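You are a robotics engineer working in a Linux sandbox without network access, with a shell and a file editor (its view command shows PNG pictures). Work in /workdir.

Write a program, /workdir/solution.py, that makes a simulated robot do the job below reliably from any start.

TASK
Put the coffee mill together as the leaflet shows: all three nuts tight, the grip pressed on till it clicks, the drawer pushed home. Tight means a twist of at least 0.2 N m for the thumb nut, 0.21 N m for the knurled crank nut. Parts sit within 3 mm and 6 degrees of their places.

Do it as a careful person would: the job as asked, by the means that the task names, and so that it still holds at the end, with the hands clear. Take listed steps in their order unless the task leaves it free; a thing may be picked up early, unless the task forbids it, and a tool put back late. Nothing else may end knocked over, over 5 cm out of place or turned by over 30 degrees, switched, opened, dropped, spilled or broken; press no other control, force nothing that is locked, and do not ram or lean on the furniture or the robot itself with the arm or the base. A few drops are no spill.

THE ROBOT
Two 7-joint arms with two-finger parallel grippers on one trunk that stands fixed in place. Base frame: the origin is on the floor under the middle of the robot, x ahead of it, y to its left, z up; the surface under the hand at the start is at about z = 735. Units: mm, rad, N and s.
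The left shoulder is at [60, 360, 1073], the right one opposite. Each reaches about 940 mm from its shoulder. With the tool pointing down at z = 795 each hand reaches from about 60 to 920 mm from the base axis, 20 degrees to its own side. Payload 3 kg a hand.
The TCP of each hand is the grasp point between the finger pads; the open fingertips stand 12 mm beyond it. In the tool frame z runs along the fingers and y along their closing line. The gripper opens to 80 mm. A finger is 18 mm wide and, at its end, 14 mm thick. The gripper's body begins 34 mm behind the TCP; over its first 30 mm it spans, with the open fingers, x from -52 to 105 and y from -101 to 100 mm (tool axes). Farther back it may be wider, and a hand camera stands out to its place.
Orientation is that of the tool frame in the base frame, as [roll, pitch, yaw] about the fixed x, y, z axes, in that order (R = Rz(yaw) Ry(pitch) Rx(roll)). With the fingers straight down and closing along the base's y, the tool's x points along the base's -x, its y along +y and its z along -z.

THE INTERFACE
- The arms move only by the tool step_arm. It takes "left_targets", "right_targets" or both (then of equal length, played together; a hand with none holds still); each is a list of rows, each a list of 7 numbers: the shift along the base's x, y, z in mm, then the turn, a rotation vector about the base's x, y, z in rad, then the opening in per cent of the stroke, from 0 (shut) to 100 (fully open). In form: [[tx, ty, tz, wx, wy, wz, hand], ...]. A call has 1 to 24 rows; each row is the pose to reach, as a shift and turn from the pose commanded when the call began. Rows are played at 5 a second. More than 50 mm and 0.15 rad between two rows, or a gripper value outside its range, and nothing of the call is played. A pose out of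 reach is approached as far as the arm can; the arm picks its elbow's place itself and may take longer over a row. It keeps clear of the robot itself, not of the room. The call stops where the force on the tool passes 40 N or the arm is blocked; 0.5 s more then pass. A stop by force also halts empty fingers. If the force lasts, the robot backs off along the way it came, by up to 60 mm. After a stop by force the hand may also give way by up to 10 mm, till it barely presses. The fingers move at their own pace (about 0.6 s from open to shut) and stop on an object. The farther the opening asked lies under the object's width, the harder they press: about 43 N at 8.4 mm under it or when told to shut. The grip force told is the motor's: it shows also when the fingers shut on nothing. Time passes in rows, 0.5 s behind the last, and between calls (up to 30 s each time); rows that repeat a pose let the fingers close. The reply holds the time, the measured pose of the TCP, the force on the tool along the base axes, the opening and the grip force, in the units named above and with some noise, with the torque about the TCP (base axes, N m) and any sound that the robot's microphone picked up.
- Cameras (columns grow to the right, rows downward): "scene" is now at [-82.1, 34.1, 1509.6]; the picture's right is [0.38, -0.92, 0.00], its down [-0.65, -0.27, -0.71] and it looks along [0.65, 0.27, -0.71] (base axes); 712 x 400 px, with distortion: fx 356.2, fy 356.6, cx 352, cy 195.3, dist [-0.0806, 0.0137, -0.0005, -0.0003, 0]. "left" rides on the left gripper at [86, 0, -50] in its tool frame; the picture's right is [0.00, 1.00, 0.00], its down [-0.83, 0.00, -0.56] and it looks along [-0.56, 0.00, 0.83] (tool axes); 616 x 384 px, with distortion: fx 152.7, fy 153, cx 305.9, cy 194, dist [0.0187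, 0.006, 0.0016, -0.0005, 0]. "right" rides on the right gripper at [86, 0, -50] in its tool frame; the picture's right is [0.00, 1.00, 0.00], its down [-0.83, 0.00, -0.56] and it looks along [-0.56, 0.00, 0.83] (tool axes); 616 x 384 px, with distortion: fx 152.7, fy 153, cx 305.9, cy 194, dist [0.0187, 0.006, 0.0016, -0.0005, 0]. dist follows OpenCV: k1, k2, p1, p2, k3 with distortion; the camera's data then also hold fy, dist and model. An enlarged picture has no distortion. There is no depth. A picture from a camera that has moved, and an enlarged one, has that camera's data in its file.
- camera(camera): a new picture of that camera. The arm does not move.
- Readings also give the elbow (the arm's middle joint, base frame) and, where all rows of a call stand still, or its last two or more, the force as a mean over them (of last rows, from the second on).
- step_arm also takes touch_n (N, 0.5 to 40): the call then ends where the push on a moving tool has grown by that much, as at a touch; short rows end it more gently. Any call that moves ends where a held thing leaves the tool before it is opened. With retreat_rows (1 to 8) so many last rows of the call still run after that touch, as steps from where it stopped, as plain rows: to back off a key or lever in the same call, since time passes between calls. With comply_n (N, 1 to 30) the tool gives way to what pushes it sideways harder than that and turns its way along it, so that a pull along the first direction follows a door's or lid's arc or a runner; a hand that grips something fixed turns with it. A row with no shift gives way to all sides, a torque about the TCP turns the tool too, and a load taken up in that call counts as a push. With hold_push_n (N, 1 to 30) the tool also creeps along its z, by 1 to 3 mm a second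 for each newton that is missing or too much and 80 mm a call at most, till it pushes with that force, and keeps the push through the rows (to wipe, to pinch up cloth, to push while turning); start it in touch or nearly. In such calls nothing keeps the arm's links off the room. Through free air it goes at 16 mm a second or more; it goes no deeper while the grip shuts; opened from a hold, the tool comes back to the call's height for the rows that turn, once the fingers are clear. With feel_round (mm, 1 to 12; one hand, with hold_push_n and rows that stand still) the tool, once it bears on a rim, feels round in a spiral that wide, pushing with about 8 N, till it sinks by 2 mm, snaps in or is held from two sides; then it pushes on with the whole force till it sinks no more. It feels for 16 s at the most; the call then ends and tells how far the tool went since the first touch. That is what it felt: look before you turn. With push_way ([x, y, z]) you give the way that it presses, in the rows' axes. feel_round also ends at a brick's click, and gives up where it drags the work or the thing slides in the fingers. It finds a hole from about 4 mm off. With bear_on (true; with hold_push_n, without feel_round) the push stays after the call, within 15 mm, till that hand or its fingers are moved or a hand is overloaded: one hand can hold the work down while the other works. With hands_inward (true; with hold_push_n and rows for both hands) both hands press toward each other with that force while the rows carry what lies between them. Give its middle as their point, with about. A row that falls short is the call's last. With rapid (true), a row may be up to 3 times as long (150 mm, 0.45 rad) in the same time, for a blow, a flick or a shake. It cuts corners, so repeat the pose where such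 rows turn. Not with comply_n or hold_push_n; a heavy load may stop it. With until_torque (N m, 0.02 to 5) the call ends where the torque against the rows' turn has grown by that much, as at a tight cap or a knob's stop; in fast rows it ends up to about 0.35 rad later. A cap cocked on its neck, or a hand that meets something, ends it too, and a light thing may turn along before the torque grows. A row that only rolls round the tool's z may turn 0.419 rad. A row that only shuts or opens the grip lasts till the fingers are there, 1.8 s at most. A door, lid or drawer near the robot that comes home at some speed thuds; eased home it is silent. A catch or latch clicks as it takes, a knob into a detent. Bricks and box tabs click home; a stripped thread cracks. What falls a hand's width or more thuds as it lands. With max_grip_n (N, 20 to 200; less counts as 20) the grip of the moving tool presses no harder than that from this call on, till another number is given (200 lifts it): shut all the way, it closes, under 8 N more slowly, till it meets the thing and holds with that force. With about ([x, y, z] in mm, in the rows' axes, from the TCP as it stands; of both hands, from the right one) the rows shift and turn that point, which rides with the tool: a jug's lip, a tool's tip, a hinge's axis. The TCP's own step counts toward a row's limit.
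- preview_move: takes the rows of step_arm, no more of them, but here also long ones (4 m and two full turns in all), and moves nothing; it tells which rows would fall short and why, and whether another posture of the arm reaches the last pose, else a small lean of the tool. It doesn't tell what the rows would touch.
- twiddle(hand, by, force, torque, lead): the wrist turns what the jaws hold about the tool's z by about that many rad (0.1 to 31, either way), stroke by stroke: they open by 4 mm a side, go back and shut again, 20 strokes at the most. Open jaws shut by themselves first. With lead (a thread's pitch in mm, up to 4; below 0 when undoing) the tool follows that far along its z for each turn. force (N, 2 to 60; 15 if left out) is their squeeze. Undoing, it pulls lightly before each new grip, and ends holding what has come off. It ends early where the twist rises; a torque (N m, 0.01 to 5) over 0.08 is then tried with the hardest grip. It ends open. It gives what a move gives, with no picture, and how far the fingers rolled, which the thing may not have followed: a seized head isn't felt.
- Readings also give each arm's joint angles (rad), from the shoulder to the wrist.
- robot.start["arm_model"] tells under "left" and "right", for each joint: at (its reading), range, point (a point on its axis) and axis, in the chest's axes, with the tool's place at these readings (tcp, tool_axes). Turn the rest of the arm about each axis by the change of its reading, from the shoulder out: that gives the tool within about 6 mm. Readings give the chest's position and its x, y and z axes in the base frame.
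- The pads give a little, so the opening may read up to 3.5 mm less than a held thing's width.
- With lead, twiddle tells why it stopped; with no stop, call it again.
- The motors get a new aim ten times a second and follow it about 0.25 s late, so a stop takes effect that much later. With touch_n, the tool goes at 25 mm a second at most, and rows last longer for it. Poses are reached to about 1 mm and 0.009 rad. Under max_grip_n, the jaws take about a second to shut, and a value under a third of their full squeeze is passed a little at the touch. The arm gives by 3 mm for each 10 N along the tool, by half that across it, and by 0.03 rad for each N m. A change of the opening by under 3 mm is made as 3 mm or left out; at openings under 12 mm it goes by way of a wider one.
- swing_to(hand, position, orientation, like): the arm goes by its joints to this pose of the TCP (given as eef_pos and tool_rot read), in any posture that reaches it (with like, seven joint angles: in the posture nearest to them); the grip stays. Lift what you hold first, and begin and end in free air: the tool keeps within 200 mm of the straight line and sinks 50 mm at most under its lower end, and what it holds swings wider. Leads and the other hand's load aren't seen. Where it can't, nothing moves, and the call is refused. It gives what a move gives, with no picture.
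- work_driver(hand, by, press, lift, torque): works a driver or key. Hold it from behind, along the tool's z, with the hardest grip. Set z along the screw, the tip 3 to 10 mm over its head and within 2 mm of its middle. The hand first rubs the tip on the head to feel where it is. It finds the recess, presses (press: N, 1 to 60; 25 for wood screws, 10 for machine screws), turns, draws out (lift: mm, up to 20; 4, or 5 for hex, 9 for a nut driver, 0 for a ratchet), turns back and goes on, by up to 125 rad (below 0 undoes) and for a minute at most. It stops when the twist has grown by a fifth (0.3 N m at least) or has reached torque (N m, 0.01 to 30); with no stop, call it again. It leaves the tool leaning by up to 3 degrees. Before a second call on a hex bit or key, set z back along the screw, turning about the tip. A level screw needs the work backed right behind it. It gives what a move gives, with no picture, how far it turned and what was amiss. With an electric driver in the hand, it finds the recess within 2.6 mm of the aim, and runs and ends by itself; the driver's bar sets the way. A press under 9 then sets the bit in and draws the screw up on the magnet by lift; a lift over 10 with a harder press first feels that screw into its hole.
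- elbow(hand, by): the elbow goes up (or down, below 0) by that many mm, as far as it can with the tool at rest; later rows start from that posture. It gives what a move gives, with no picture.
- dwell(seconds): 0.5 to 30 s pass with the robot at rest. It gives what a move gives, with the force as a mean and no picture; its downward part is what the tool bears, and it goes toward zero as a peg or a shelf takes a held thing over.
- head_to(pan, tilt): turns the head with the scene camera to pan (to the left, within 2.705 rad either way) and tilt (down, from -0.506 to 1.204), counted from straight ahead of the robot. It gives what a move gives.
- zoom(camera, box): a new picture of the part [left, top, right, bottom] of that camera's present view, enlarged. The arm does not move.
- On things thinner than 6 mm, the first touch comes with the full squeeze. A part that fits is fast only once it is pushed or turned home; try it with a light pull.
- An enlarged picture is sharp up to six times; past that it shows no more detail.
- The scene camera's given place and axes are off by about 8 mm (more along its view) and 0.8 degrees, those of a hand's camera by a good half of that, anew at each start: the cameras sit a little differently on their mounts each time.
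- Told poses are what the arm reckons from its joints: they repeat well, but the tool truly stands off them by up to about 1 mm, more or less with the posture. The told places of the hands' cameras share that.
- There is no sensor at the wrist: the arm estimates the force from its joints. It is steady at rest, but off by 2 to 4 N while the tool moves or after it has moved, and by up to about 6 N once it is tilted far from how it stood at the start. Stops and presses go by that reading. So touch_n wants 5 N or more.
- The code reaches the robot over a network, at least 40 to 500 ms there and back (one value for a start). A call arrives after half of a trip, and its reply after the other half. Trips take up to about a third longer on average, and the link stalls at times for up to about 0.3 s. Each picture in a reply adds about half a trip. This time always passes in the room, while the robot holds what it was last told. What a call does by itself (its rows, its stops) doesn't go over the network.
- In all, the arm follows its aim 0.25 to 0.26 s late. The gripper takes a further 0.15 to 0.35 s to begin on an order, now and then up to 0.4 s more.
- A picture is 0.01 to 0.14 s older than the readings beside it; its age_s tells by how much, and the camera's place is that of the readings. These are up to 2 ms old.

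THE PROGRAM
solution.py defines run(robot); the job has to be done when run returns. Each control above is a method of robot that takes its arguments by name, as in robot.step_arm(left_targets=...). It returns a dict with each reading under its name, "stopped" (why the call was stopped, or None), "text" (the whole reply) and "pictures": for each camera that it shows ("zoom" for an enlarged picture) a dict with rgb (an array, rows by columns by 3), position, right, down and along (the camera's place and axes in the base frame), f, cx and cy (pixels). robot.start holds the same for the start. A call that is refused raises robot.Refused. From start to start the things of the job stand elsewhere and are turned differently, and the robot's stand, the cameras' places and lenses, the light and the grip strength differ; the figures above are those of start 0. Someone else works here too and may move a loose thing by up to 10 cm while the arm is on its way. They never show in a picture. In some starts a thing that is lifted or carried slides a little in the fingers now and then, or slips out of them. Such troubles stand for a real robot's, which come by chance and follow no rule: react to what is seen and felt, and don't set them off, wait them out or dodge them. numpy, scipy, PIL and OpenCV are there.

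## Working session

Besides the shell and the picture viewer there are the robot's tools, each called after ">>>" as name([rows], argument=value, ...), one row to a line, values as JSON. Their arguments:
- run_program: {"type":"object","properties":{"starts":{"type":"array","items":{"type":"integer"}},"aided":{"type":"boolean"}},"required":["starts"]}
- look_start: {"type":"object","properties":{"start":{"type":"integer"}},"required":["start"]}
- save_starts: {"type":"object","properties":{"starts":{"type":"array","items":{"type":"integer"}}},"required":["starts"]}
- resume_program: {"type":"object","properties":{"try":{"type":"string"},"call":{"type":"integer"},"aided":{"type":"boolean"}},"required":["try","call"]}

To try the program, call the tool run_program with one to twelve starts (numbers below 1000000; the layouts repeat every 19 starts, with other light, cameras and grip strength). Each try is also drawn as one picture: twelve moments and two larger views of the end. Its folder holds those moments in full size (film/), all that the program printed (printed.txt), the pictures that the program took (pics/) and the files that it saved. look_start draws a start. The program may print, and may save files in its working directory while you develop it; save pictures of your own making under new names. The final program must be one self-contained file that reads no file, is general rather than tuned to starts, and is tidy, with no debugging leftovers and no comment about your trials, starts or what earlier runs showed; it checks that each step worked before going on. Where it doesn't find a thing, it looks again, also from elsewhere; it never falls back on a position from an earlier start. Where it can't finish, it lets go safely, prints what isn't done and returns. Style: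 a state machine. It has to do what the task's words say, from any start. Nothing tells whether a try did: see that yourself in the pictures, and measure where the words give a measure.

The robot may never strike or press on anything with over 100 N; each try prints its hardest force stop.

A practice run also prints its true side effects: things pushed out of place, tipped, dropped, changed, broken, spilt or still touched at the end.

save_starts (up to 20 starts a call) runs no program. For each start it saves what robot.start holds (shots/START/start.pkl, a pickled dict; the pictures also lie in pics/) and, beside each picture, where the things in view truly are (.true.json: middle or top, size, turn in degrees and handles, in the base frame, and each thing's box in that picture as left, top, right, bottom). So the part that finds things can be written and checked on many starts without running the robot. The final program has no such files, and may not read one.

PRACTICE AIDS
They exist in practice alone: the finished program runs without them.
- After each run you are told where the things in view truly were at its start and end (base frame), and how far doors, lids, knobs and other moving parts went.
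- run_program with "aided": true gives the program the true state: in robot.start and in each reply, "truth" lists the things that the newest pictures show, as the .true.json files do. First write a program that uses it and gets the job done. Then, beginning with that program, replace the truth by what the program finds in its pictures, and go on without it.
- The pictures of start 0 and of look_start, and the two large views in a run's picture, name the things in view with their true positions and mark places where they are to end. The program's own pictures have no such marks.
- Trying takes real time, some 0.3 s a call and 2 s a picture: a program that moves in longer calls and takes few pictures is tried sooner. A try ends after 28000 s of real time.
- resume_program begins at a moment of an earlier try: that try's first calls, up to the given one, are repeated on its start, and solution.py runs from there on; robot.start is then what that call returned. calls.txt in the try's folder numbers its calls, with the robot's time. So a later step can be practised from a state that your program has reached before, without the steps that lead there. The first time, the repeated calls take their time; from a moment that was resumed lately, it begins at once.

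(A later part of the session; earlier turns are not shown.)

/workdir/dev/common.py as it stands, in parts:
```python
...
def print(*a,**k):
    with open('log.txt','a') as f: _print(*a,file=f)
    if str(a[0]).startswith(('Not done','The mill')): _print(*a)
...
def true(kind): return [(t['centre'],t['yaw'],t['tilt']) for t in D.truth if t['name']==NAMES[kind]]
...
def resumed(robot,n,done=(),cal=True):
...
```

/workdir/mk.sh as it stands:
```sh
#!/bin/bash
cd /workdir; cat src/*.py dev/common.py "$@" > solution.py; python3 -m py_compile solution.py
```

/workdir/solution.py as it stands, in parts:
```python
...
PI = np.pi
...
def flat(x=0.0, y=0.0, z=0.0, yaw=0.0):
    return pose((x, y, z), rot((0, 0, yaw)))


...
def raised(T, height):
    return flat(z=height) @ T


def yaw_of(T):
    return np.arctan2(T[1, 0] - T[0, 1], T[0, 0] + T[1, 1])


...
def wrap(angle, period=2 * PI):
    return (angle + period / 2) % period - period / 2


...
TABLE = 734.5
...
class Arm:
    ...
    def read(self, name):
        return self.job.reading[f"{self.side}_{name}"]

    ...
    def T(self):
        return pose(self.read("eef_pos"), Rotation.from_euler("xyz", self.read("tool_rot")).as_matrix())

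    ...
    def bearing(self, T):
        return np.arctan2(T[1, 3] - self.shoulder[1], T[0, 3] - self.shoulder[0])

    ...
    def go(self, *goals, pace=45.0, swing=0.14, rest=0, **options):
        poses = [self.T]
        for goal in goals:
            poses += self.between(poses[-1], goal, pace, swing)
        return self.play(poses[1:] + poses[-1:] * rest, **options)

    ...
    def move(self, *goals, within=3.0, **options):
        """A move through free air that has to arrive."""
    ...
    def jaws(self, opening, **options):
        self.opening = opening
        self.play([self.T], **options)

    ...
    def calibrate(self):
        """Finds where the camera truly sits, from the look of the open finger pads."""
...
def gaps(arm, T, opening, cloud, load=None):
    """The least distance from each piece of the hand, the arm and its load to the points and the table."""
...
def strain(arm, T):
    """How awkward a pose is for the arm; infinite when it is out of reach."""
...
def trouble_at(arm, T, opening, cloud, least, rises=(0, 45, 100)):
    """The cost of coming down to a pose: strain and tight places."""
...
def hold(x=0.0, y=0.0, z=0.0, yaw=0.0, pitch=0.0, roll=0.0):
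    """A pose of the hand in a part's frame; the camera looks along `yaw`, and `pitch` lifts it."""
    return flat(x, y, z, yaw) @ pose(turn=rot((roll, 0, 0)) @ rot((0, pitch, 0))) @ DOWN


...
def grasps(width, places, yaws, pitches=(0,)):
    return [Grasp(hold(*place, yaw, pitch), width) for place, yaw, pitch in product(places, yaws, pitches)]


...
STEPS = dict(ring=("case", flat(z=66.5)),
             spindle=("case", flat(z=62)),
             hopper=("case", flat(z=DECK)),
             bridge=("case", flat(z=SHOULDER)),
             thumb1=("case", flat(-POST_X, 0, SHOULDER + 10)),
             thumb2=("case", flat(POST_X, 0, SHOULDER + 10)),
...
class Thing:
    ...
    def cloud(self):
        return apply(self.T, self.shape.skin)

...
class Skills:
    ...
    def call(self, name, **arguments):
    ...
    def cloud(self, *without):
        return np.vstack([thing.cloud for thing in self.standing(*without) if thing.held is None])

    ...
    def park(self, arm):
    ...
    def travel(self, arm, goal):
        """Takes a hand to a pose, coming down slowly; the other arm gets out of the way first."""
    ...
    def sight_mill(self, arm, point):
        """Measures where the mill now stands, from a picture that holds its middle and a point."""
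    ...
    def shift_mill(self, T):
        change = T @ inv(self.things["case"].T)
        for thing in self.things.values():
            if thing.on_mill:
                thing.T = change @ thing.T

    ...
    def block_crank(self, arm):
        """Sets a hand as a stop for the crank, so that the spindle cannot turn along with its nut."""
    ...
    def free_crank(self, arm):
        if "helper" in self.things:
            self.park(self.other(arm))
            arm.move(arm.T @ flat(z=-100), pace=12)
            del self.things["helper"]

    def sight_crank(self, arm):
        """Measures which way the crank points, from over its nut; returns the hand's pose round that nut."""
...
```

```bash
cd /workdir
cat > dev/e_meas.py <<'E'
def run(robot):
    j=resumed(robot,57,done=tuple(STEPS),cal=False)
    for a in j.arms:
        a.jaws(80); print('cal',a.calibrate())
    j.shift_mill(flat(547,466,TABLE,np.radians(179)))
    case,crank,spindle,nut,grip=(j.things[n] for n in('case','crank','spindle','knurled','grip'))
    main,helper=j.arms
    def yaws():
        j.call('camera',camera='left')
        return {k:[t[1] for t in true(k)] for k in('case','crank','knurled','thumb')}
    def probe(tag,limit,steps):
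        middle=main.T; main.jaws(0); j.call('dwell',seconds=1.0); zero=main.read('wrist_torque')[2]
        print(tag,'gripped',main.width,'zero',zero,yaws())
        for k in range(1,steps):
            main.go(middle@flat(yaw=0.025*k)); j.call('dwell',seconds=0.6)
            twist=main.read('wrist_torque')[2]-zero
            print(f'   {tag} hand {np.degrees(yaw_of(inv(middle)@main.T)):.1f} twist {twist:.3f}',yaws())
            if abs(twist)>limit: break
        main.jaws(main.width+12); print(tag,'let go',yaws())
    j.sight_crank(main); j.block_crank(helper)
    seat=STEPS['knurled'][1]@flat(yaw=helper.bearing(spindle.T)+PI-yaw_of(spindle.T))
    G=spindle.T@seat@nut.handling.grasps[0].T
    j.travel(main,raised(G,32)); j.sight_mill(main,G[:3,3]); G=spindle.T@seat@nut.handling.grasps[0].T
    main.opening=41; main.go(G,pace=5,touch_n=9)
    for k in range(7):
        main.go(G@flat(yaw=-0.5)); main.jaws(0)
        stop=main.go(G@flat(yaw=0.5),swing=0.03,until_torque=0.08); main.jaws(41); print('to stop',stop and stop[:50],yaws())
        if stop: break
    main.go(G@flat(yaw=-0.5)); probe('knurled',0.32,40)
    main.go(raised(main.T,45),pace=12); j.free_crank(helper)
    middle=j.sight_crank(main); turn=wrap(yaw_of(case.T)+PI/2-yaw_of(crank.T),PI)
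    main.opening=41; main.move(raised(middle,30)@flat(yaw=turn/2),pace=12); main.go(middle@flat(yaw=turn/2),pace=5,touch_n=9)
    main.jaws(0); main.go(middle@flat(yaw=-turn/2),swing=0.08); main.jaws(41); main.go(raised(main.T,45),pace=12)
    j.sight_crank(main); grip.T=crank.T@STEPS['grip'][1]
    for name in('thumb1','thumb2'):
        th=j.things[name]
        g=min((hold(0,0,16,a) for a in(0,PI)),key=lambda g:trouble_at(main,th.T@g,38,j.cloud(th),0.2)+strain(main,th.T@g)*0.01)
        print(name,'room',gaps(main,th.T@g,38,j.cloud(th)).round())
        main.opening=38; j.travel(main,raised(th.T@g,60)); j.sight_mill(main,th.T[:3,3])
        print('down',main.go(th.T@g,pace=5,touch_n=9)); probe(name,0.3,16); main.go(raised(main.T,70),pace=12)
    j.park(main)
E
./mk.sh dev/e_meas.py
```

```text
(no output)
```

>>> resume_program(try="048_start57", call=600, aided=true)

```text
start 57: the program ran to its end; ended at 1579 s after 249 calls; force stops 0; side effects: none; picture: runs/050_start57/film.png
truly, at the start (base frame, mm): coffee mill case middle [547.0, 468.0, 808.0], turned 179.0 degrees; ring burr middle [541.0, 595.0, 748.0], turned 174.0 degrees; burr spindle middle [636.0, 631.0, 804.0], turned -102.0 degrees; brass mill hopper middle [619.0, 771.0, 757.0], turned 122.0 degrees; bearing bridge middle [416.0, 692.0, 740.0], turned -78.0 degrees; mill crank middle [684.0, 20.0, 748.0], turned -81.0 degrees; wooden mill drawer middle [700.0, 383.0, 754.0], turned -179.0 degrees; thumb nut middle [536.0, 314.0, 742.0], turned 99.0 degrees; thumb nut middle [506.0, 114.0, 742.0], turned -45.0 degrees; knurled crank nut middle [610.0, 280.0, 745.0], turned -130.0 degrees; crank grip middle [571.0, 121.0, 752.0], turned 9.0 degrees; spindle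 block middle [636.0, 631.0, 742.0], turned -102.0 degrees; table up button middle [345.0, 40.0, 692.0], slid to -0.0 (shut 0.0, open 2.0); table down button middle [345.0, -3.0, 692.0], slid to -0.0 (shut 0.0, open 2.0)
truly, at the end (base frame, mm): coffee mill case middle [547.0, 466.0, 808.0], turned 179.0 degrees; ring burr middle [546.0, 467.0, 814.0], turned 179.0 degrees; burr spindle middle [546.0, 467.0, 852.0], turned 165.0 degrees; brass mill hopper middle [546.0, 466.0, 837.0], turned 45.0 degrees; bearing bridge middle [546.0, 467.0, 866.0], turned -1.0 degrees; mill crank middle [550.0, 508.0, 904.0], turned 84.0 degrees; wooden mill drawer middle [547.0, 488.0, 766.0], turned 179.0 degrees; thumb nut middle [607.0, 465.0, 878.0], turned -5.0 degrees; thumb nut middle [487.0, 468.0, 878.0], turned -45.0 degrees; knurled crank nut middle [546.0, 469.0, 913.0], turned 46.0 degrees; crank grip middle [555.0, 551.0, 915.0], turned -44.0 degrees
truly, parts that move: table up button slides from 0 (shut) to 2 (open) mm: -0 at the start, -0 to -0 on the way, -0 at the end; table down button slides from 0 (shut) to 2 (open) mm: -0 at the start, -0 to -0 on the way, -0 at the end; sit-stand table top slides from 0 (shut) to 400 (open) mm: -0 at the start, -0 to -0 on the way, -0 at the end
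```

```bash
cd /workdir && cp final_v1.py solution.py && grep -v "] fit\|TOUCH" runs/050_start57/log.txt | cut -c1-170
```

```text
cal True
cal True
   [19] swung [1.059, 0.538, -0.019, 1.686, 0.012, 0.023, -0.007] [ 465.   335.2 1074.2] yaw 59.12 tilt [ -0.68 128.66]
   ! 29 step_arm ['stopped in row 4 (left hand): the torque grew by the amount asked; the commanded pose is now the measured one']
to stop stopped in row 4 (left hand): the torque grew by t {'case': [179.0], 'crank': [143.0], 'knurled': [105.0], 'thumb': [-5.0, -43.0]}
knurled gripped 29.2 zero -0.02 {'case': [179.0], 'crank': [143.0], 'knurled': [105.0], 'thumb': [-5.0, -43.0]}
   knurled hand 1.2 twist 0.000 {'case': [179.0], 'crank': [142.0], 'knurled': [104.0], 'thumb': [-5.0, -43.0]}
   knurled hand 3.0 twist -0.140 {'case': [179.0], 'crank': [140.0], 'knurled': [102.0], 'thumb': [-5.0, -43.0]}
   knurled hand 4.4 twist -0.050 {'case': [179.0], 'crank': [139.0], 'knurled': [100.0], 'thumb': [-5.0, -43.0]}
   knurled hand 5.4 twist -0.050 {'case': [179.0], 'crank': [138.0], 'knurled': [99.0], 'thumb': [-5.0, -43.0]}
   knurled hand 7.1 twist -0.010 {'case': [179.0], 'crank': [136.0], 'knurled': [98.0], 'thumb': [-5.0, -43.0]}
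   knurled hand 8.6 twist 0.040 {'case': [179.0], 'crank': [134.0], 'knurled': [96.0], 'thumb': [-5.0, -42.0]}
   knurled hand 10.4 twist 0.030 {'case': [179.0], 'crank': [133.0], 'knurled': [94.0], 'thumb': [-5.0, -42.0]}
   knurled hand 11.4 twist 0.020 {'case': [179.0], 'crank': [132.0], 'knurled': [93.0], 'thumb': [-5.0, -42.0]}
   knurled hand 12.9 twist -0.030 {'case': [179.0], 'crank': [130.0], 'knurled': [92.0], 'thumb': [-5.0, -42.0]}
   knurled hand 14.2 twist 0.040 {'case': [179.0], 'crank': [129.0], 'knurled': [91.0], 'thumb': [-5.0, -42.0]}
   knurled hand 15.7 twist -0.040 {'case': [179.0], 'crank': [127.0], 'knurled': [89.0], 'thumb': [-5.0, -42.0]}
   knurled hand 17.2 twist -0.040 {'case': [179.0], 'crank': [126.0], 'knurled': [88.0], 'thumb': [-5.0, -42.0]}
   knurled hand 18.7 twist 0.030 {'case': [179.0], 'crank': [124.0], 'knurled': [86.0], 'thumb': [-5.0, -42.0]}
   knurled hand 20.1 twist -0.060 {'case': [179.0], 'crank': [123.0], 'knurled': [85.0], 'thumb': [-5.0, -42.0]}
   knurled hand 21.3 twist 0.050 {'case': [179.0], 'crank': [122.0], 'knurled': [83.0], 'thumb': [-5.0, -42.0]}
   knurled hand 22.8 twist 0.030 {'case': [179.0], 'crank': [120.0], 'knurled': [82.0], 'thumb': [-5.0, -42.0]}
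   knurled hand 24.3 twist 0.040 {'case': [179.0], 'crank': [119.0], 'knurled': [80.0], 'thumb': [-5.0, -42.0]}
   knurled hand 26.1 twist 0.010 {'case': [179.0], 'crank': [117.0], 'knurled': [79.0], 'thumb': [-5.0, -42.0]}
   knurled hand 27.1 twist 0.030 {'case': [179.0], 'crank': [116.0], 'knurled': [78.0], 'thumb': [-5.0, -42.0]}
   knurled hand 28.4 twist 0.000 {'case': [179.0], 'crank': [114.0], 'knurled': [76.0], 'thumb': [-5.0, -42.0]}
   knurled hand 30.3 twist -0.030 {'case': [179.0], 'crank': [113.0], 'knurled': [74.0], 'thumb': [-5.0, -42.0]}
   knurled hand 31.3 twist 0.000 {'case': [179.0], 'crank': [112.0], 'knurled': [73.0], 'thumb': [-5.0, -42.0]}
   knurled hand 33.1 twist -0.010 {'case': [179.0], 'crank': [110.0], 'knurled': [72.0], 'thumb': [-5.0, -42.0]}
   knurled hand 34.5 twist -0.040 {'case': [179.0], 'crank': [108.0], 'knurled': [70.0], 'thumb': [-5.0, -42.0]}
   knurled hand 35.6 twist 0.130 {'case': [179.0], 'crank': [107.0], 'knurled': [69.0], 'thumb': [-5.0, -42.0]}
   knurled hand 37.2 twist 0.090 {'case': [179.0], 'crank': [106.0], 'knurled': [68.0], 'thumb': [-5.0, -42.0]}
   knurled hand 38.6 twist 0.110 {'case': [179.0], 'crank': [104.0], 'knurled': [66.0], 'thumb': [-5.0, -42.0]}
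   knurled hand 40.1 twist -0.070 {'case': [179.0], 'crank': [103.0], 'knurled': [65.0], 'thumb': [-5.0, -42.0]}
   knurled hand 41.7 twist 0.090 {'case': [179.0], 'crank': [101.0], 'knurled': [63.0], 'thumb': [-5.0, -42.0]}
   knurled hand 42.9 twist 0.060 {'case': [179.0], 'crank': [100.0], 'knurled': [62.0], 'thumb': [-5.0, -42.0]}
   knurled hand 44.4 twist -0.040 {'case': [179.0], 'crank': [98.0], 'knurled': [60.0], 'thumb': [-5.0, -42.0]}
   knurled hand 46.0 twist -0.050 {'case': [179.0], 'crank': [97.0], 'knurled': [59.0], 'thumb': [-5.0, -42.0]}
   knurled hand 47.3 twist 0.030 {'case': [179.0], 'crank': [95.0], 'knurled': [57.0], 'thumb': [-5.0, -42.0]}
   knurled hand 48.7 twist 0.090 {'case': [179.0], 'crank': [94.0], 'knurled': [56.0], 'thumb': [-5.0, -42.0]}
   knurled hand 49.9 twist -0.040 {'case': [179.0], 'crank': [93.0], 'knurled': [55.0], 'thumb': [-5.0, -42.0]}
   knurled hand 51.5 twist 0.010 {'case': [179.0], 'crank': [91.0], 'knurled': [53.0], 'thumb': [-5.0, -42.0]}
   knurled hand 53.0 twist 0.040 {'case': [179.0], 'crank': [90.0], 'knurled': [52.0], 'thumb': [-5.0, -42.0]}
   knurled hand 54.7 twist 0.040 {'case': [179.0], 'crank': [88.0], 'knurled': [50.0], 'thumb': [-5.0, -42.0]}
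   knurled hand 55.6 twist -0.020 {'case': [179.0], 'crank': [87.0], 'knurled': [49.0], 'thumb': [-5.0, -42.0]}
knurled let go {'case': [179.0], 'crank': [87.0], 'knurled': [49.0], 'thumb': [-5.0, -42.0]}
thumb1 room [  8.  21.  28.  29.   8.  21.  28.  29.  22.  16.  42.   2.  26.  50. 141.  84. 110. 112.]
down None
thumb1 gripped 25.4 zero -0.03 {'case': [179.0], 'crank': [87.0], 'knurled': [49.0], 'thumb': [-5.0, -42.0]}
   thumb1 hand 0.9 twist -0.170 {'case': [179.0], 'crank': [87.0], 'knurled': [49.0], 'thumb': [-5.0, -42.0]}
   thumb1 hand 2.9 twist 0.150 {'case': [179.0], 'crank': [87.0], 'knurled': [49.0], 'thumb': [-5.0, -42.0]}
   thumb1 hand 4.1 twist 0.170 {'case': [179.0], 'crank': [87.0], 'knurled': [49.0], 'thumb': [-5.0, -42.0]}
   thumb1 hand 5.6 twist 0.400 {'case': [179.0], 'crank': [87.0], 'knurled': [49.0], 'thumb': [-5.0, -42.0]}
thumb1 let go {'case': [179.0], 'crank': [87.0], 'knurled': [49.0], 'thumb': [-5.0, -42.0]}
thumb2 room [  8.  21.  28.  29.   8.  21.  28.  29.  24.  19.   2.  50.  50.  50. 141.  83. 118. 138.]
down None
thumb2 gripped 25.4 zero 0.06 {'case': [179.0], 'crank': [87.0], 'knurled': [49.0], 'thumb': [-5.0, -42.0]}
   thumb2 hand 1.2 twist 0.070 {'case': [179.0], 'crank': [87.0], 'knurled': [49.0], 'thumb': [-5.0, -42.0]}
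   thumb2 hand 2.9 twist -0.060 {'case': [179.0], 'crank': [87.0], 'knurled': [49.0], 'thumb': [-5.0, -42.0]}
   thumb2 hand 4.3 twist 0.090 {'case': [179.0], 'crank': [87.0], 'knurled': [49.0], 'thumb': [-5.0, -42.0]}
   thumb2 hand 5.6 twist 0.190 {'case': [179.0], 'crank': [87.0], 'knurled': [49.0], 'thumb': [-5.0, -42.0]}
   thumb2 hand 6.8 twist 0.150 {'case': [179.0], 'crank': [87.0], 'knurled': [49.0], 'thumb': [-5.0, -42.0]}
   thumb2 hand 8.8 twist 0.060 {'case': [179.0], 'crank': [87.0], 'knurled': [49.0], 'thumb': [-5.0, -43.0]}
   thumb2 hand 9.9 twist 0.180 {'case': [179.0], 'crank': [87.0], 'knurled': [49.0], 'thumb': [-5.0, -43.0]}
   thumb2 hand 11.6 twist 0.270 {'case': [179.0], 'crank': [87.0], 'knurled': [49.0], 'thumb': [-5.0, -44.0]}
   thumb2 hand 12.7 twist 0.210 {'case': [179.0], 'crank': [87.0], 'knurled': [49.0], 'thumb': [-5.0, -44.0]}
   thumb2 hand 14.4 twist 0.120 {'case': [179.0], 'crank': [87.0], 'knurled': [49.0], 'thumb': [-5.0, -44.0]}
   thumb2 hand 15.5 twist 0.120 {'case': [179.0], 'crank': [87.0], 'knurled': [49.0], 'thumb': [-5.0, -44.0]}
   thumb2 hand 17.5 twist 0.120 {'case': [179.0], 'crank': [87.0], 'knurled': [49.0], 'thumb': [-5.0, -45.0]}
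   thumb2 hand 18.5 twist 0.130 {'case': [179.0], 'crank': [87.0], 'knurled': [49.0], 'thumb': [-5.0, -45.0]}
   thumb2 hand 20.1 twist 0.070 {'case': [179.0], 'crank': [86.0], 'knurled': [48.0], 'thumb': [-5.0, -45.0]}
   thumb2 hand 21.4 twist 0.120 {'case': [179.0], 'crank': [84.0], 'knurled': [47.0], 'thumb': [-5.0, -45.0]}
thumb2 let go {'case': [179.0], 'crank': [84.0], 'knurled': [46.0], 'thumb': [-5.0, -45.0]}
```

```bash
cd /workdir
grep -h "twiddle" runs/044_start*/log.txt | sed 's/ *! [0-9]* twiddle//' | cut -c1-330 | sed 's/[0-9]\+\.[0-9]* rad/N rad/g' | sort | uniq -c | sort -rn | head -20; echo; grep -h "twiddle" runs/044_start38/log.txt runs/044_start33/log.txt | cut -c1-300; echo; ls runs | grep "^02[89]\|^03[01]"; ls dev
```

```text
      9  ['fingers rolled: 19.007', 'strokes: 7']
      9  ['fingers rolled: 18.5', 'strokes: 7']
      7  ['fingers rolled: 18.85', 'strokes: 7']
      6  ['fingers rolled: 18.151', 'strokes: 7']
      5  ['fingers rolled: 18.326', 'strokes: 7']
      4  ['fingers rolled: 18.675', 'strokes: 7']
      2  ['fingers rolled: 19.007', 'strokes: 8']
      2  ['fingers rolled: 17.977', 'strokes: 7']
      2  ['fingers rolled: 1.431', 'strokes: 3', 'stopped: the twist at the wrist rose to the torque asked for']
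      2  ['fingers rolled: 1.117', 'strokes: 3', 'stopped: the twist at the wrist rose to the torque asked for']
      2  ['fingers rolled: 1.1', 'strokes: 2', 'stopped: the twist at the wrist rose to the torque asked for']
      2  ['fingers rolled: 0.017', 'strokes: 2', 'stopped: the twist at the wrist rose to the torque asked for']
      1  ['fingers rolled: 2.374', 'strokes: 4', 'stopped: the twist at the wrist rose to the torque asked for']
      1  ['fingers rolled: 18.972', 'strokes: 8']
      1  ['fingers rolled: 18.553', 'strokes: 8', 'stopped: the twist at the wrist rose to the torque asked for']
      1  ['fingers rolled: 18.518', 'strokes: 8', 'stopped: the twist at the wrist rose to the torque asked for']
      1  ['fingers rolled: 18.256', 'strokes: 8', 'stopped: the twist at the wrist rose to the torque asked for']
      1  ['fingers rolled: 1.99', 'strokes: 3', 'stopped: the twist at the wrist rose to the torque asked for']
      1  ['fingers rolled: 1.484', 'strokes: 3', 'stopped: the twist at the wrist rose to the torque asked for']
      1  ['fingers rolled: 1.204', 'strokes: 2', 'stopped: the twist at the wrist rose to the torque asked for']

   ! 185 twiddle ['fingers rolled: 18.85', 'strokes: 7']
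   ! 193 twiddle ['fingers rolled: 18.85', 'strokes: 7']
   ! 201 twiddle ['fingers rolled: 0.175', 'strokes: 2', 'stopped: the twist at the wrist rose to the torque asked for']
   ! 232 twiddle ['fingers rolled: 18.151', 'strokes: 7']
   ! 239 twiddle ['fingers rolled: 18.151', 'strokes: 7']
   ! 246 twiddle ['fingers rolled: 1.431', 'strokes: 3', 'stopped: the twist at the wrist rose to the torque asked for']
   ! 174 twiddle ['fingers rolled: 18.5', 'strokes: 7']
   ! 182 twiddle ['fingers rolled: 18.5', 'strokes: 7']
   ! 190 twiddle ['fingers rolled: 1.1', 'strokes: 2', 'stopped: the twist at the wrist rose to the torque asked for']
   ! 239 twiddle ['fingers rolled: 18.151', 'strokes: 7']
   ! 246 twiddle ['fingers rolled: 18.675', 'strokes: 7']
   ! 254 twiddle ['fingers rolled: 0.977', 'strokes: 2', 'stopped: the twist at the wrist rose to the torque asked for']

028_start1
028_start12
028_start16
028_start17
028_start2
029_start12
030_start12
031_start1
031_start11
031_start13
031_start16
031_start17
aid.py
base.py
bundle.py
casefront.pkl
common.py
drop.py
drop2.py
dropstat.py
e1.py
e10.py
e11.py
e12.py
e13.py
e14.py
e15.py
e16.py
e17.py
e18.py
e19.py
e2.py
e3.py
e4.py
e5.py
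e6.py
e7.py
e8.py
e9.py
e_crank.py
e_elbow.py
e_help.py
e_meas.py
eng.py
fitdims.py
found0.pkl
found1.pkl
found10.pkl
found11.pkl
found12.pkl
found13.pkl
found14.pkl
found15.pkl
found16.pkl
found17.pkl
found18.pkl
found2.pkl
found3.pkl
found4.pkl
found5.pkl
found6.pkl
found7.pkl
found8.pkl
found9.pkl
geo.py
got0.pkl
got1.pkl
got10.pkl
got11.pkl
got12.pkl
got13.pkl
got14.pkl
got15.pkl
got16.pkl
got17.pkl
got18.pkl
got2.pkl
got3.pkl
got4.pkl
got5.pkl
got6.pkl
got7.pkl
got8.pkl
got9.pkl
grid.py
lib0.py
meas.py
s1.py
sub.py
t_case.py
t_case2.py
t_case3.py
t_crank.py
t_drawer.py
t_end.py
t_face.py
t_find.py
t_helper.py
t_ident.py
t_ident2.py
t_leaf.py
t_lean.py
t_path.py
t_plan.py
t_plan2.py
t_plan3.py
t_reg.py
t_show.py
t_spot.py
t_spot2.py
t_swivel.py
t_tint.py
t_tip.py
t_tip2.py
t_tip3.py
t_tip4.py
t_top.py
trace.py
tri.py
```

```bash
cd /workdir && for s in 33 38 39 40 41 42; do echo "== $s"; grep "] stroke" runs/044_start$s/log.txt | tail -7 | sed 's/stopped in row \([0-9]*\) (.* hand): the torque[^[]*/STOP\1 /' | cut -c1-140; done; for d in runs/028_start*; do echo $d; grep -v "] fit\|TOUCH\|] down" $d/log.txt | grep -i "twid\|torq\|twist\|probe" | cut -c1-220 | head -14; done 2>/dev/null | head -70
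```

```text
== 33
   [514] stroke 0.25 None [-0.23, 0.1, 0.02] [1.3 0.  0.9] 28.5 [0.47 0.64 0.1 ] yaw 34.26 tilt [ 0.02 -0.39]
   [518] stroke 0.25 None [0.07, -0.01, 0.07] [ 0.5 -0.2  0.6] 28.0 [-0.59  0.55  0.4 ] yaw 34.61 tilt [0.25 0.07]
   [522] stroke 0.25 STOP8 [-0.14, 0.14, 0.03] [0.3 0.5 0.5] 28.0 [0.54 0.22 0.2 ] yaw 2.18 tilt [-0.   -0.35]
   [526] stroke 0.5 STOP3 [-0.02, 0.22, -0.1] [ 0.9  0.6 -0.1] 28.0 [ 0.08 -0.06 -0.1 ] yaw -26.81 tilt [ 0.14 -0.3 ]
   [530] stroke 0.25 STOP2 [-0.01, 0.33, -0.03] [ 1.2  1.4 -0.6] 28.0 [ 0.26 -0.32 -0.1 ] yaw -31.51 tilt [ 0.14 -0.29]
   [534] stroke 0.5 STOP4 [0.08, 0.08, -0.03] [-0.1 -0.1  0.1] 28.5 [-0.06  0.42 -0.2 ] yaw -19.31 tilt [ 0.13 -0.02]
   [538] stroke 0.25 STOP4 [0.01, 0.19, 0.0] [1.2 2.4 1.3] 28.0 [ 0.08 -0.06 -0.  ] yaw -21.89 tilt [ 0.14 -0.02]
== 38
   [470] stroke 0.25 None [0.16, -0.17, 0.14] [-0.8 -2.6 -0.7] 28.9 [-0.08 -0.53  0.2 ] yaw 34.21 tilt [-0.36  0.01]
   [474] stroke 0.25 None [0.2, -0.09, 0.07] [ 1.  -2.6 -0.8] 28.9 [0.22 0.57 0.6 ] yaw 34.49 tilt [-0.06  0.18]
   [484] stroke 0.25 STOP10 [0.04, 0.03, 0.12] [ 0.  -0.1  0.1] 28.1 [-0.17  0.1   0.1 ] yaw 21.89 tilt [0.02 0.  ]
   [488] stroke 0.5 None [-0.07, 0.02, 0.04] [ 0.7 -1.6 -1.4] 28.9 [-0.33 -0.15  0.1 ] yaw 34.49 tilt [0.06 0.07]
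   [492] stroke 0.25 STOP11 [0.24, 0.01, 0.19] [ 0.  -0.4 -0.9] 29.2 [0.39 0.47 0.6 ] yaw 33.40 tilt [0.51 0.06]
   [496] stroke 0.5 STOP4 [0.09, 0.0, 0.12] [ 0.1 -0.6 -0.3] 29.2 [0.03 0.45 0.1 ] yaw -18.33 tilt [0.02 0.01]
   [500] stroke 0.25 STOP11 [0.31, -0.16, 0.16] [-1.  -2.4 -1.8] 28.5 [ 0.12 -0.19  0.1 ] yaw 29.56 tilt [0.21 0.27]
== 39
   [492] stroke 0.25 None [0.01, 0.16, -0.04] [0.  1.7 0.4] 28.6 [ 0.38 -0.87  0.3 ] yaw 34.32 tilt [0.09 0.19]
   [496] stroke 0.25 None [0.24, 0.11, -0.03] [0.7 1.  2.1] 28.1 [ 0.26 -0.43  0.5 ] yaw 34.32 tilt [0.26 0.3 ]
   [500] stroke 0.25 STOP9 [0.06, 0.07, 0.02] [-0.1  0.1  0. ] 28.1 [0.36 0.05 0.4 ] yaw 14.49 tilt [0.37 0.11]
   [504] stroke 0.5 None [0.18, -0.04, 0.15] [ 1.9 -0.5  2.5] 28.9 [ 0.15  0.13 -0.3 ] yaw 33.80 tilt [0.37 0.3 ]
   [508] stroke 0.25 STOP3 [0.02, 0.04, 0.04] [0.6 0.  3.1] 28.4 [ 0.16  0.27 -0.  ] yaw -29.97 tilt [-0.08  0.2 ]
   [512] stroke 0.5 None [-0.18, -0.04, 0.52] [ 1.1 -0.8  1.1] 27.8 [-0.03  0.64  0.29] yaw 33.75 tilt [ 0.37 -0.21]
   [516] stroke 0.25 STOP3 [0.03, -0.05, 0.08] [0.2 0.9 0.7] 28.6 [0.  0.  0.2] yaw -29.56 tilt [ 0.21 -0.08]
== 40
   [428] stroke 0.25 None [0.03, -0.42, 0.17] [-2.8 -1.5 -1.6] 29.0 [ 0.38 -0.32  0.1 ] yaw 34.09 tilt [0.05 0.16]
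   [432] stroke 0.25 None [-0.15, -0.23, 0.18] [-2.  -0.6 -0.8] 28.8 [0.17 0.51 0.6 ] yaw 34.32 tilt [ 0.35 -0.47]
   [436] stroke 0.25 STOP6 [-0.05, -0.28, 0.12] [-2.5  0.6 -2.1] 27.9 [ 0.43 -0.11 -0.  ] yaw -2.46 tilt [0.18 0.12]
   [440] stroke 0.5 None [0.1, -0.37, 0.29] [-1.4 -2.6 -2.8] 28.2 [0.11 0.43 0.2 ] yaw 34.09 tilt [-0.18 -0.13]
   [444] stroke 0.25 STOP3 [-0.13, -0.22, 0.12] [-1.9  0.1 -0.8] 28.8 [-0.33 -0.24  0.3 ] yaw -29.39 tilt [ 0.34 -0.03]
   [448] stroke 0.5 STOP11 [0.06, -0.35, 0.2] [-2.2 -1.2 -1.9] 28.4 [0.17 0.51 0.5 ] yaw 33.63 tilt [-0.18  0.04]
   [452] stroke 0.25 STOP3 [-0.06, -0.17, 0.09] [-1.9  0.6 -3. ] 28.6 [-0.01  0.14  0.4 ] yaw -29.79 tilt [-0.07 -0.08]
== 41
   [489] stroke 0.25 None [0.04, 0.04, 0.0] [-0.5 -0.5 -0.1] 28.3 [ 0.07 -0.49  0.1 ] yaw 34.38 tilt [-0.07 -0.02]
   [493] stroke 0.25 None [0.12, -0.16, 0.07] [ 2.2 -0.2  0.8] 28.1 [ 0.07 -0.21  0.2 ] yaw 34.21 tilt [-0.01  0.1 ]
   [497] stroke 0.25 STOP11 [0.14, 0.07, -0.01] [0.  0.2 0.9] 28.1 [ 0.35 -0.07 -0.3 ] yaw 32.08 tilt [0.38 0.21]
   [501] stroke 0.5 None [0.09, -0.02, 0.36] [ 1.4 -4.2 -0.2] 28.5 [0.28 0.28 0.3 ] yaw 34.32 tilt [ 0.1  -0.08]
   [505] stroke 0.25 STOP3 [0.1, 0.1, -0.05] [ 0.3 -0.2  2.5] 29.0 [0.5  0.78 0.4 ] yaw -29.80 tilt [-0.14  0.51]
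   [509] stroke 0.5 STOP4 [0.02, 0.01, 0.02] [ 0.2 -0.5  1.6] 28.5 [-0.28  0.71  0.4 ] yaw -21.77 tilt [ 0.26 -0.08]
   [513] stroke 0.25 STOP3 [0.16, -0.02, 0.01] [ 0.4 -0.5  0.5] 28.1 [0.57 0.28 0.2 ] yaw -25.21 tilt [-0.14  0.3 ]
== 42
   [536] stroke 0.5 None [-0.01, 0.09, 0.14] [0.4 0.5 0.3] 28.8 [-0.37  0.18  0.1 ] yaw 34.20 tilt [0.16 0.13]
   [540] stroke 0.25 None [0.24, -0.06, 0.15] [-0.9 -1.1  2.4] 28.3 [-0.06 -0.08  0.1 ] yaw 34.66 tilt [0.28 0.31]
   [550] stroke 0.25 STOP4 [0.1, -0.25, 0.03] [-2.1  0.1  3. ] 27.9 [ 0.18  0.37 -0.9 ] yaw -13.29 tilt [-0.12  0.03]
   [554] stroke 0.5 STOP11 [-0.13, -0.21, 0.25] [0.5 1.2 0.5] 28.9 [0.02 1.28 0.59] yaw 33.75 tilt [-0.5   0.35]
   [558] stroke 0.25 STOP3 [0.16, -0.05, 0.05] [-0.1 -1.7  0.7] 28.9 [ 0.67 -0.29 -0.2 ] yaw -30.08 tilt [-0.03 -0.05]
   [562] stroke 0.5 STOP4 [0.09, -0.08, -0.06] [-1.2 -1.4  0.7] 28.9 [-0.13  0.63 -0.  ] yaw -22.29 tilt [-0.19  0.1 ]
   [566] stroke 0.25 STOP3 [-0.23, -0.06, 0.18] [-1.2  2.2  0.3] 28.1 [0.24 0.45 0.1 ] yaw -26.18 tilt [-0.06  0.08]
runs/028_start1
   ! 99 twiddle ['fingers rolled: 18.675', 'strokes: 7']
   ! 106 twiddle ['fingers rolled: 18.5', 'strokes: 7']
   ! 113 twiddle ['fingers rolled: 0.82', 'strokes: 2', 'stopped: the twist at the wrist rose to the torque asked for']
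   ! 145 twiddle ['fingers rolled: 15.359', 'strokes: 6']
   ! 152 twiddle ['fingers rolled: 15.359', 'strokes: 6']
   ! 159 twiddle ['fingers rolled: 6.021', 'strokes: 7', 'stopped: the twist at the wrist rose to the torque asked for']
   ! 165 twiddle ['fingers rolled: 0.017', 'strokes: 2', 'stopped: the twist at the wrist rose to the torque asked for']
   ! 171 twiddle ['fingers rolled: 0.017', 'strokes: 2', 'stopped: the twist at the wrist rose to the torque asked for']
   ! 177 twiddle ['fingers rolled: 0.0', 'strokes: 2', 'stopped: the twist at the wrist rose to the torque asked for']
   ! 183 twiddle ['fingers rolled: 0.017', 'strokes: 2', 'stopped: the twist at the wrist rose to the torque asked for']
   ! 189 twiddle ['fingers rolled: 0.017', 'strokes: 2', 'stopped: the twist at the wrist rose to the torque asked for']
   ! 195 twiddle ['fingers rolled: 0.035', 'strokes: 2', 'stopped: the twist at the wrist rose to the torque asked for']
   ! 201 twiddle ['fingers rolled: 0.035', 'strokes: 2', 'stopped: the twist at the wrist rose to the torque asked for']
   ! 207 twiddle ['fingers rolled: 0.035', 'strokes: 2', 'stopped: the twist at the wrist rose to the torque asked for']
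runs/028_start12
   ! 147 twiddle ['fingers rolled: 18.85', 'strokes: 7']
   ! 154 twiddle ['fingers rolled: 18.535', 'strokes: 8', 'stopped: the twist at the wrist rose to the torque asked for']
   ! 187 twiddle ['fingers rolled: 15.184', 'strokes: 6']
   ! 194 twiddle ['fingers rolled: 15.202', 'strokes: 8']
   ! 201 twiddle ['fingers rolled: 7.435', 'strokes: 5', 'stopped: the twist at the wrist rose to the torque asked for']
   ! 207 twiddle ['fingers rolled: 0.035', 'strokes: 2', 'stopped: the twist at the wrist rose to the torque asked for']
   ! 213 twiddle ['fingers rolled: 0.035', 'strokes: 2', 'stopped: the twist at the wrist rose to the torque asked for']
   ! 219 twiddle ['fingers rolled: 0.017', 'strokes: 2', 'stopped: the twist at the wrist rose to the torque asked for']
   ! 225 twiddle ['fingers rolled: 0.14', 'strokes: 2', 'stopped: the twist at the wrist rose to the torque asked for']
   ! 231 twiddle ['fingers rolled: 0.192', 'strokes: 2', 'stopped: the twist at the wrist rose to the torque asked for']
   ! 237 twiddle ['fingers rolled: 0.017', 'strokes: 2', 'stopped: the twist at the wrist rose to the torque asked for']
   ! 243 twiddle ['fingers rolled: 0.017', 'strokes: 2', 'stopped: the twist at the wrist rose to the torque asked for']
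   ! 249 twiddle ['fingers rolled: 0.297', 'strokes: 2', 'stopped: the twist at the wrist rose to the torque asked for']
   ! 255 twiddle ['fingers rolled: 0.838', 'strokes: 2', 'stopped: it turns too hard, or the strokes slip, at about 0.44 N m']
runs/028_start16
runs/028_start17
   ! 112 twiddle ['fingers rolled: 18.326', 'strokes: 7']
   ! 119 twiddle ['fingers rolled: 18.326', 'strokes: 7']
   ! 126 twiddle ['fingers rolled: 1.117', 'strokes: 3', 'stopped: the twist at the wrist rose to the torque asked for']
   ! 175 twiddle ['fingers rolled: 15.184', 'strokes: 6']
   ! 182 twiddle ['fingers rolled: 15.202', 'strokes: 8']
   ! 189 twiddle ['fingers rolled: 7.173', 'strokes: 8', 'stopped: the twist at the wrist rose to the torque asked for']
   ! 195 twiddle ['fingers rolled: 0.367', 'strokes: 2', 'stopped: the twist at the wrist rose to the torque asked for']
   ! 201 twiddle ['fingers rolled: 0.0', 'strokes: 2', 'stopped: the twist at the wrist rose to the torque asked for']
   ! 207 twiddle ['fingers rolled: 1.047', 'strokes: 2', 'stopped: the twist at the wrist rose to the torque asked for']
   ! 213 twiddle ['fingers rolled: 2.007', 'strokes: 4']
   ! 219 twiddle ['fingers rolled: 0.017', 'strokes: 2', 'stopped: the twist at the wrist rose to the torque asked for']
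   ! 225 twiddle ['fingers rolled: 0.017', 'strokes: 2', 'stopped: the twist at the wrist rose to the torque asked for']
   ! 231 twiddle ['fingers rolled: 2.007', 'strokes: 3']
   ! 237 twiddle ['fingers rolled: 0.017', 'strokes: 2', 'stopped: the twist at the wrist rose to the torque asked for']
runs/028_start2
```

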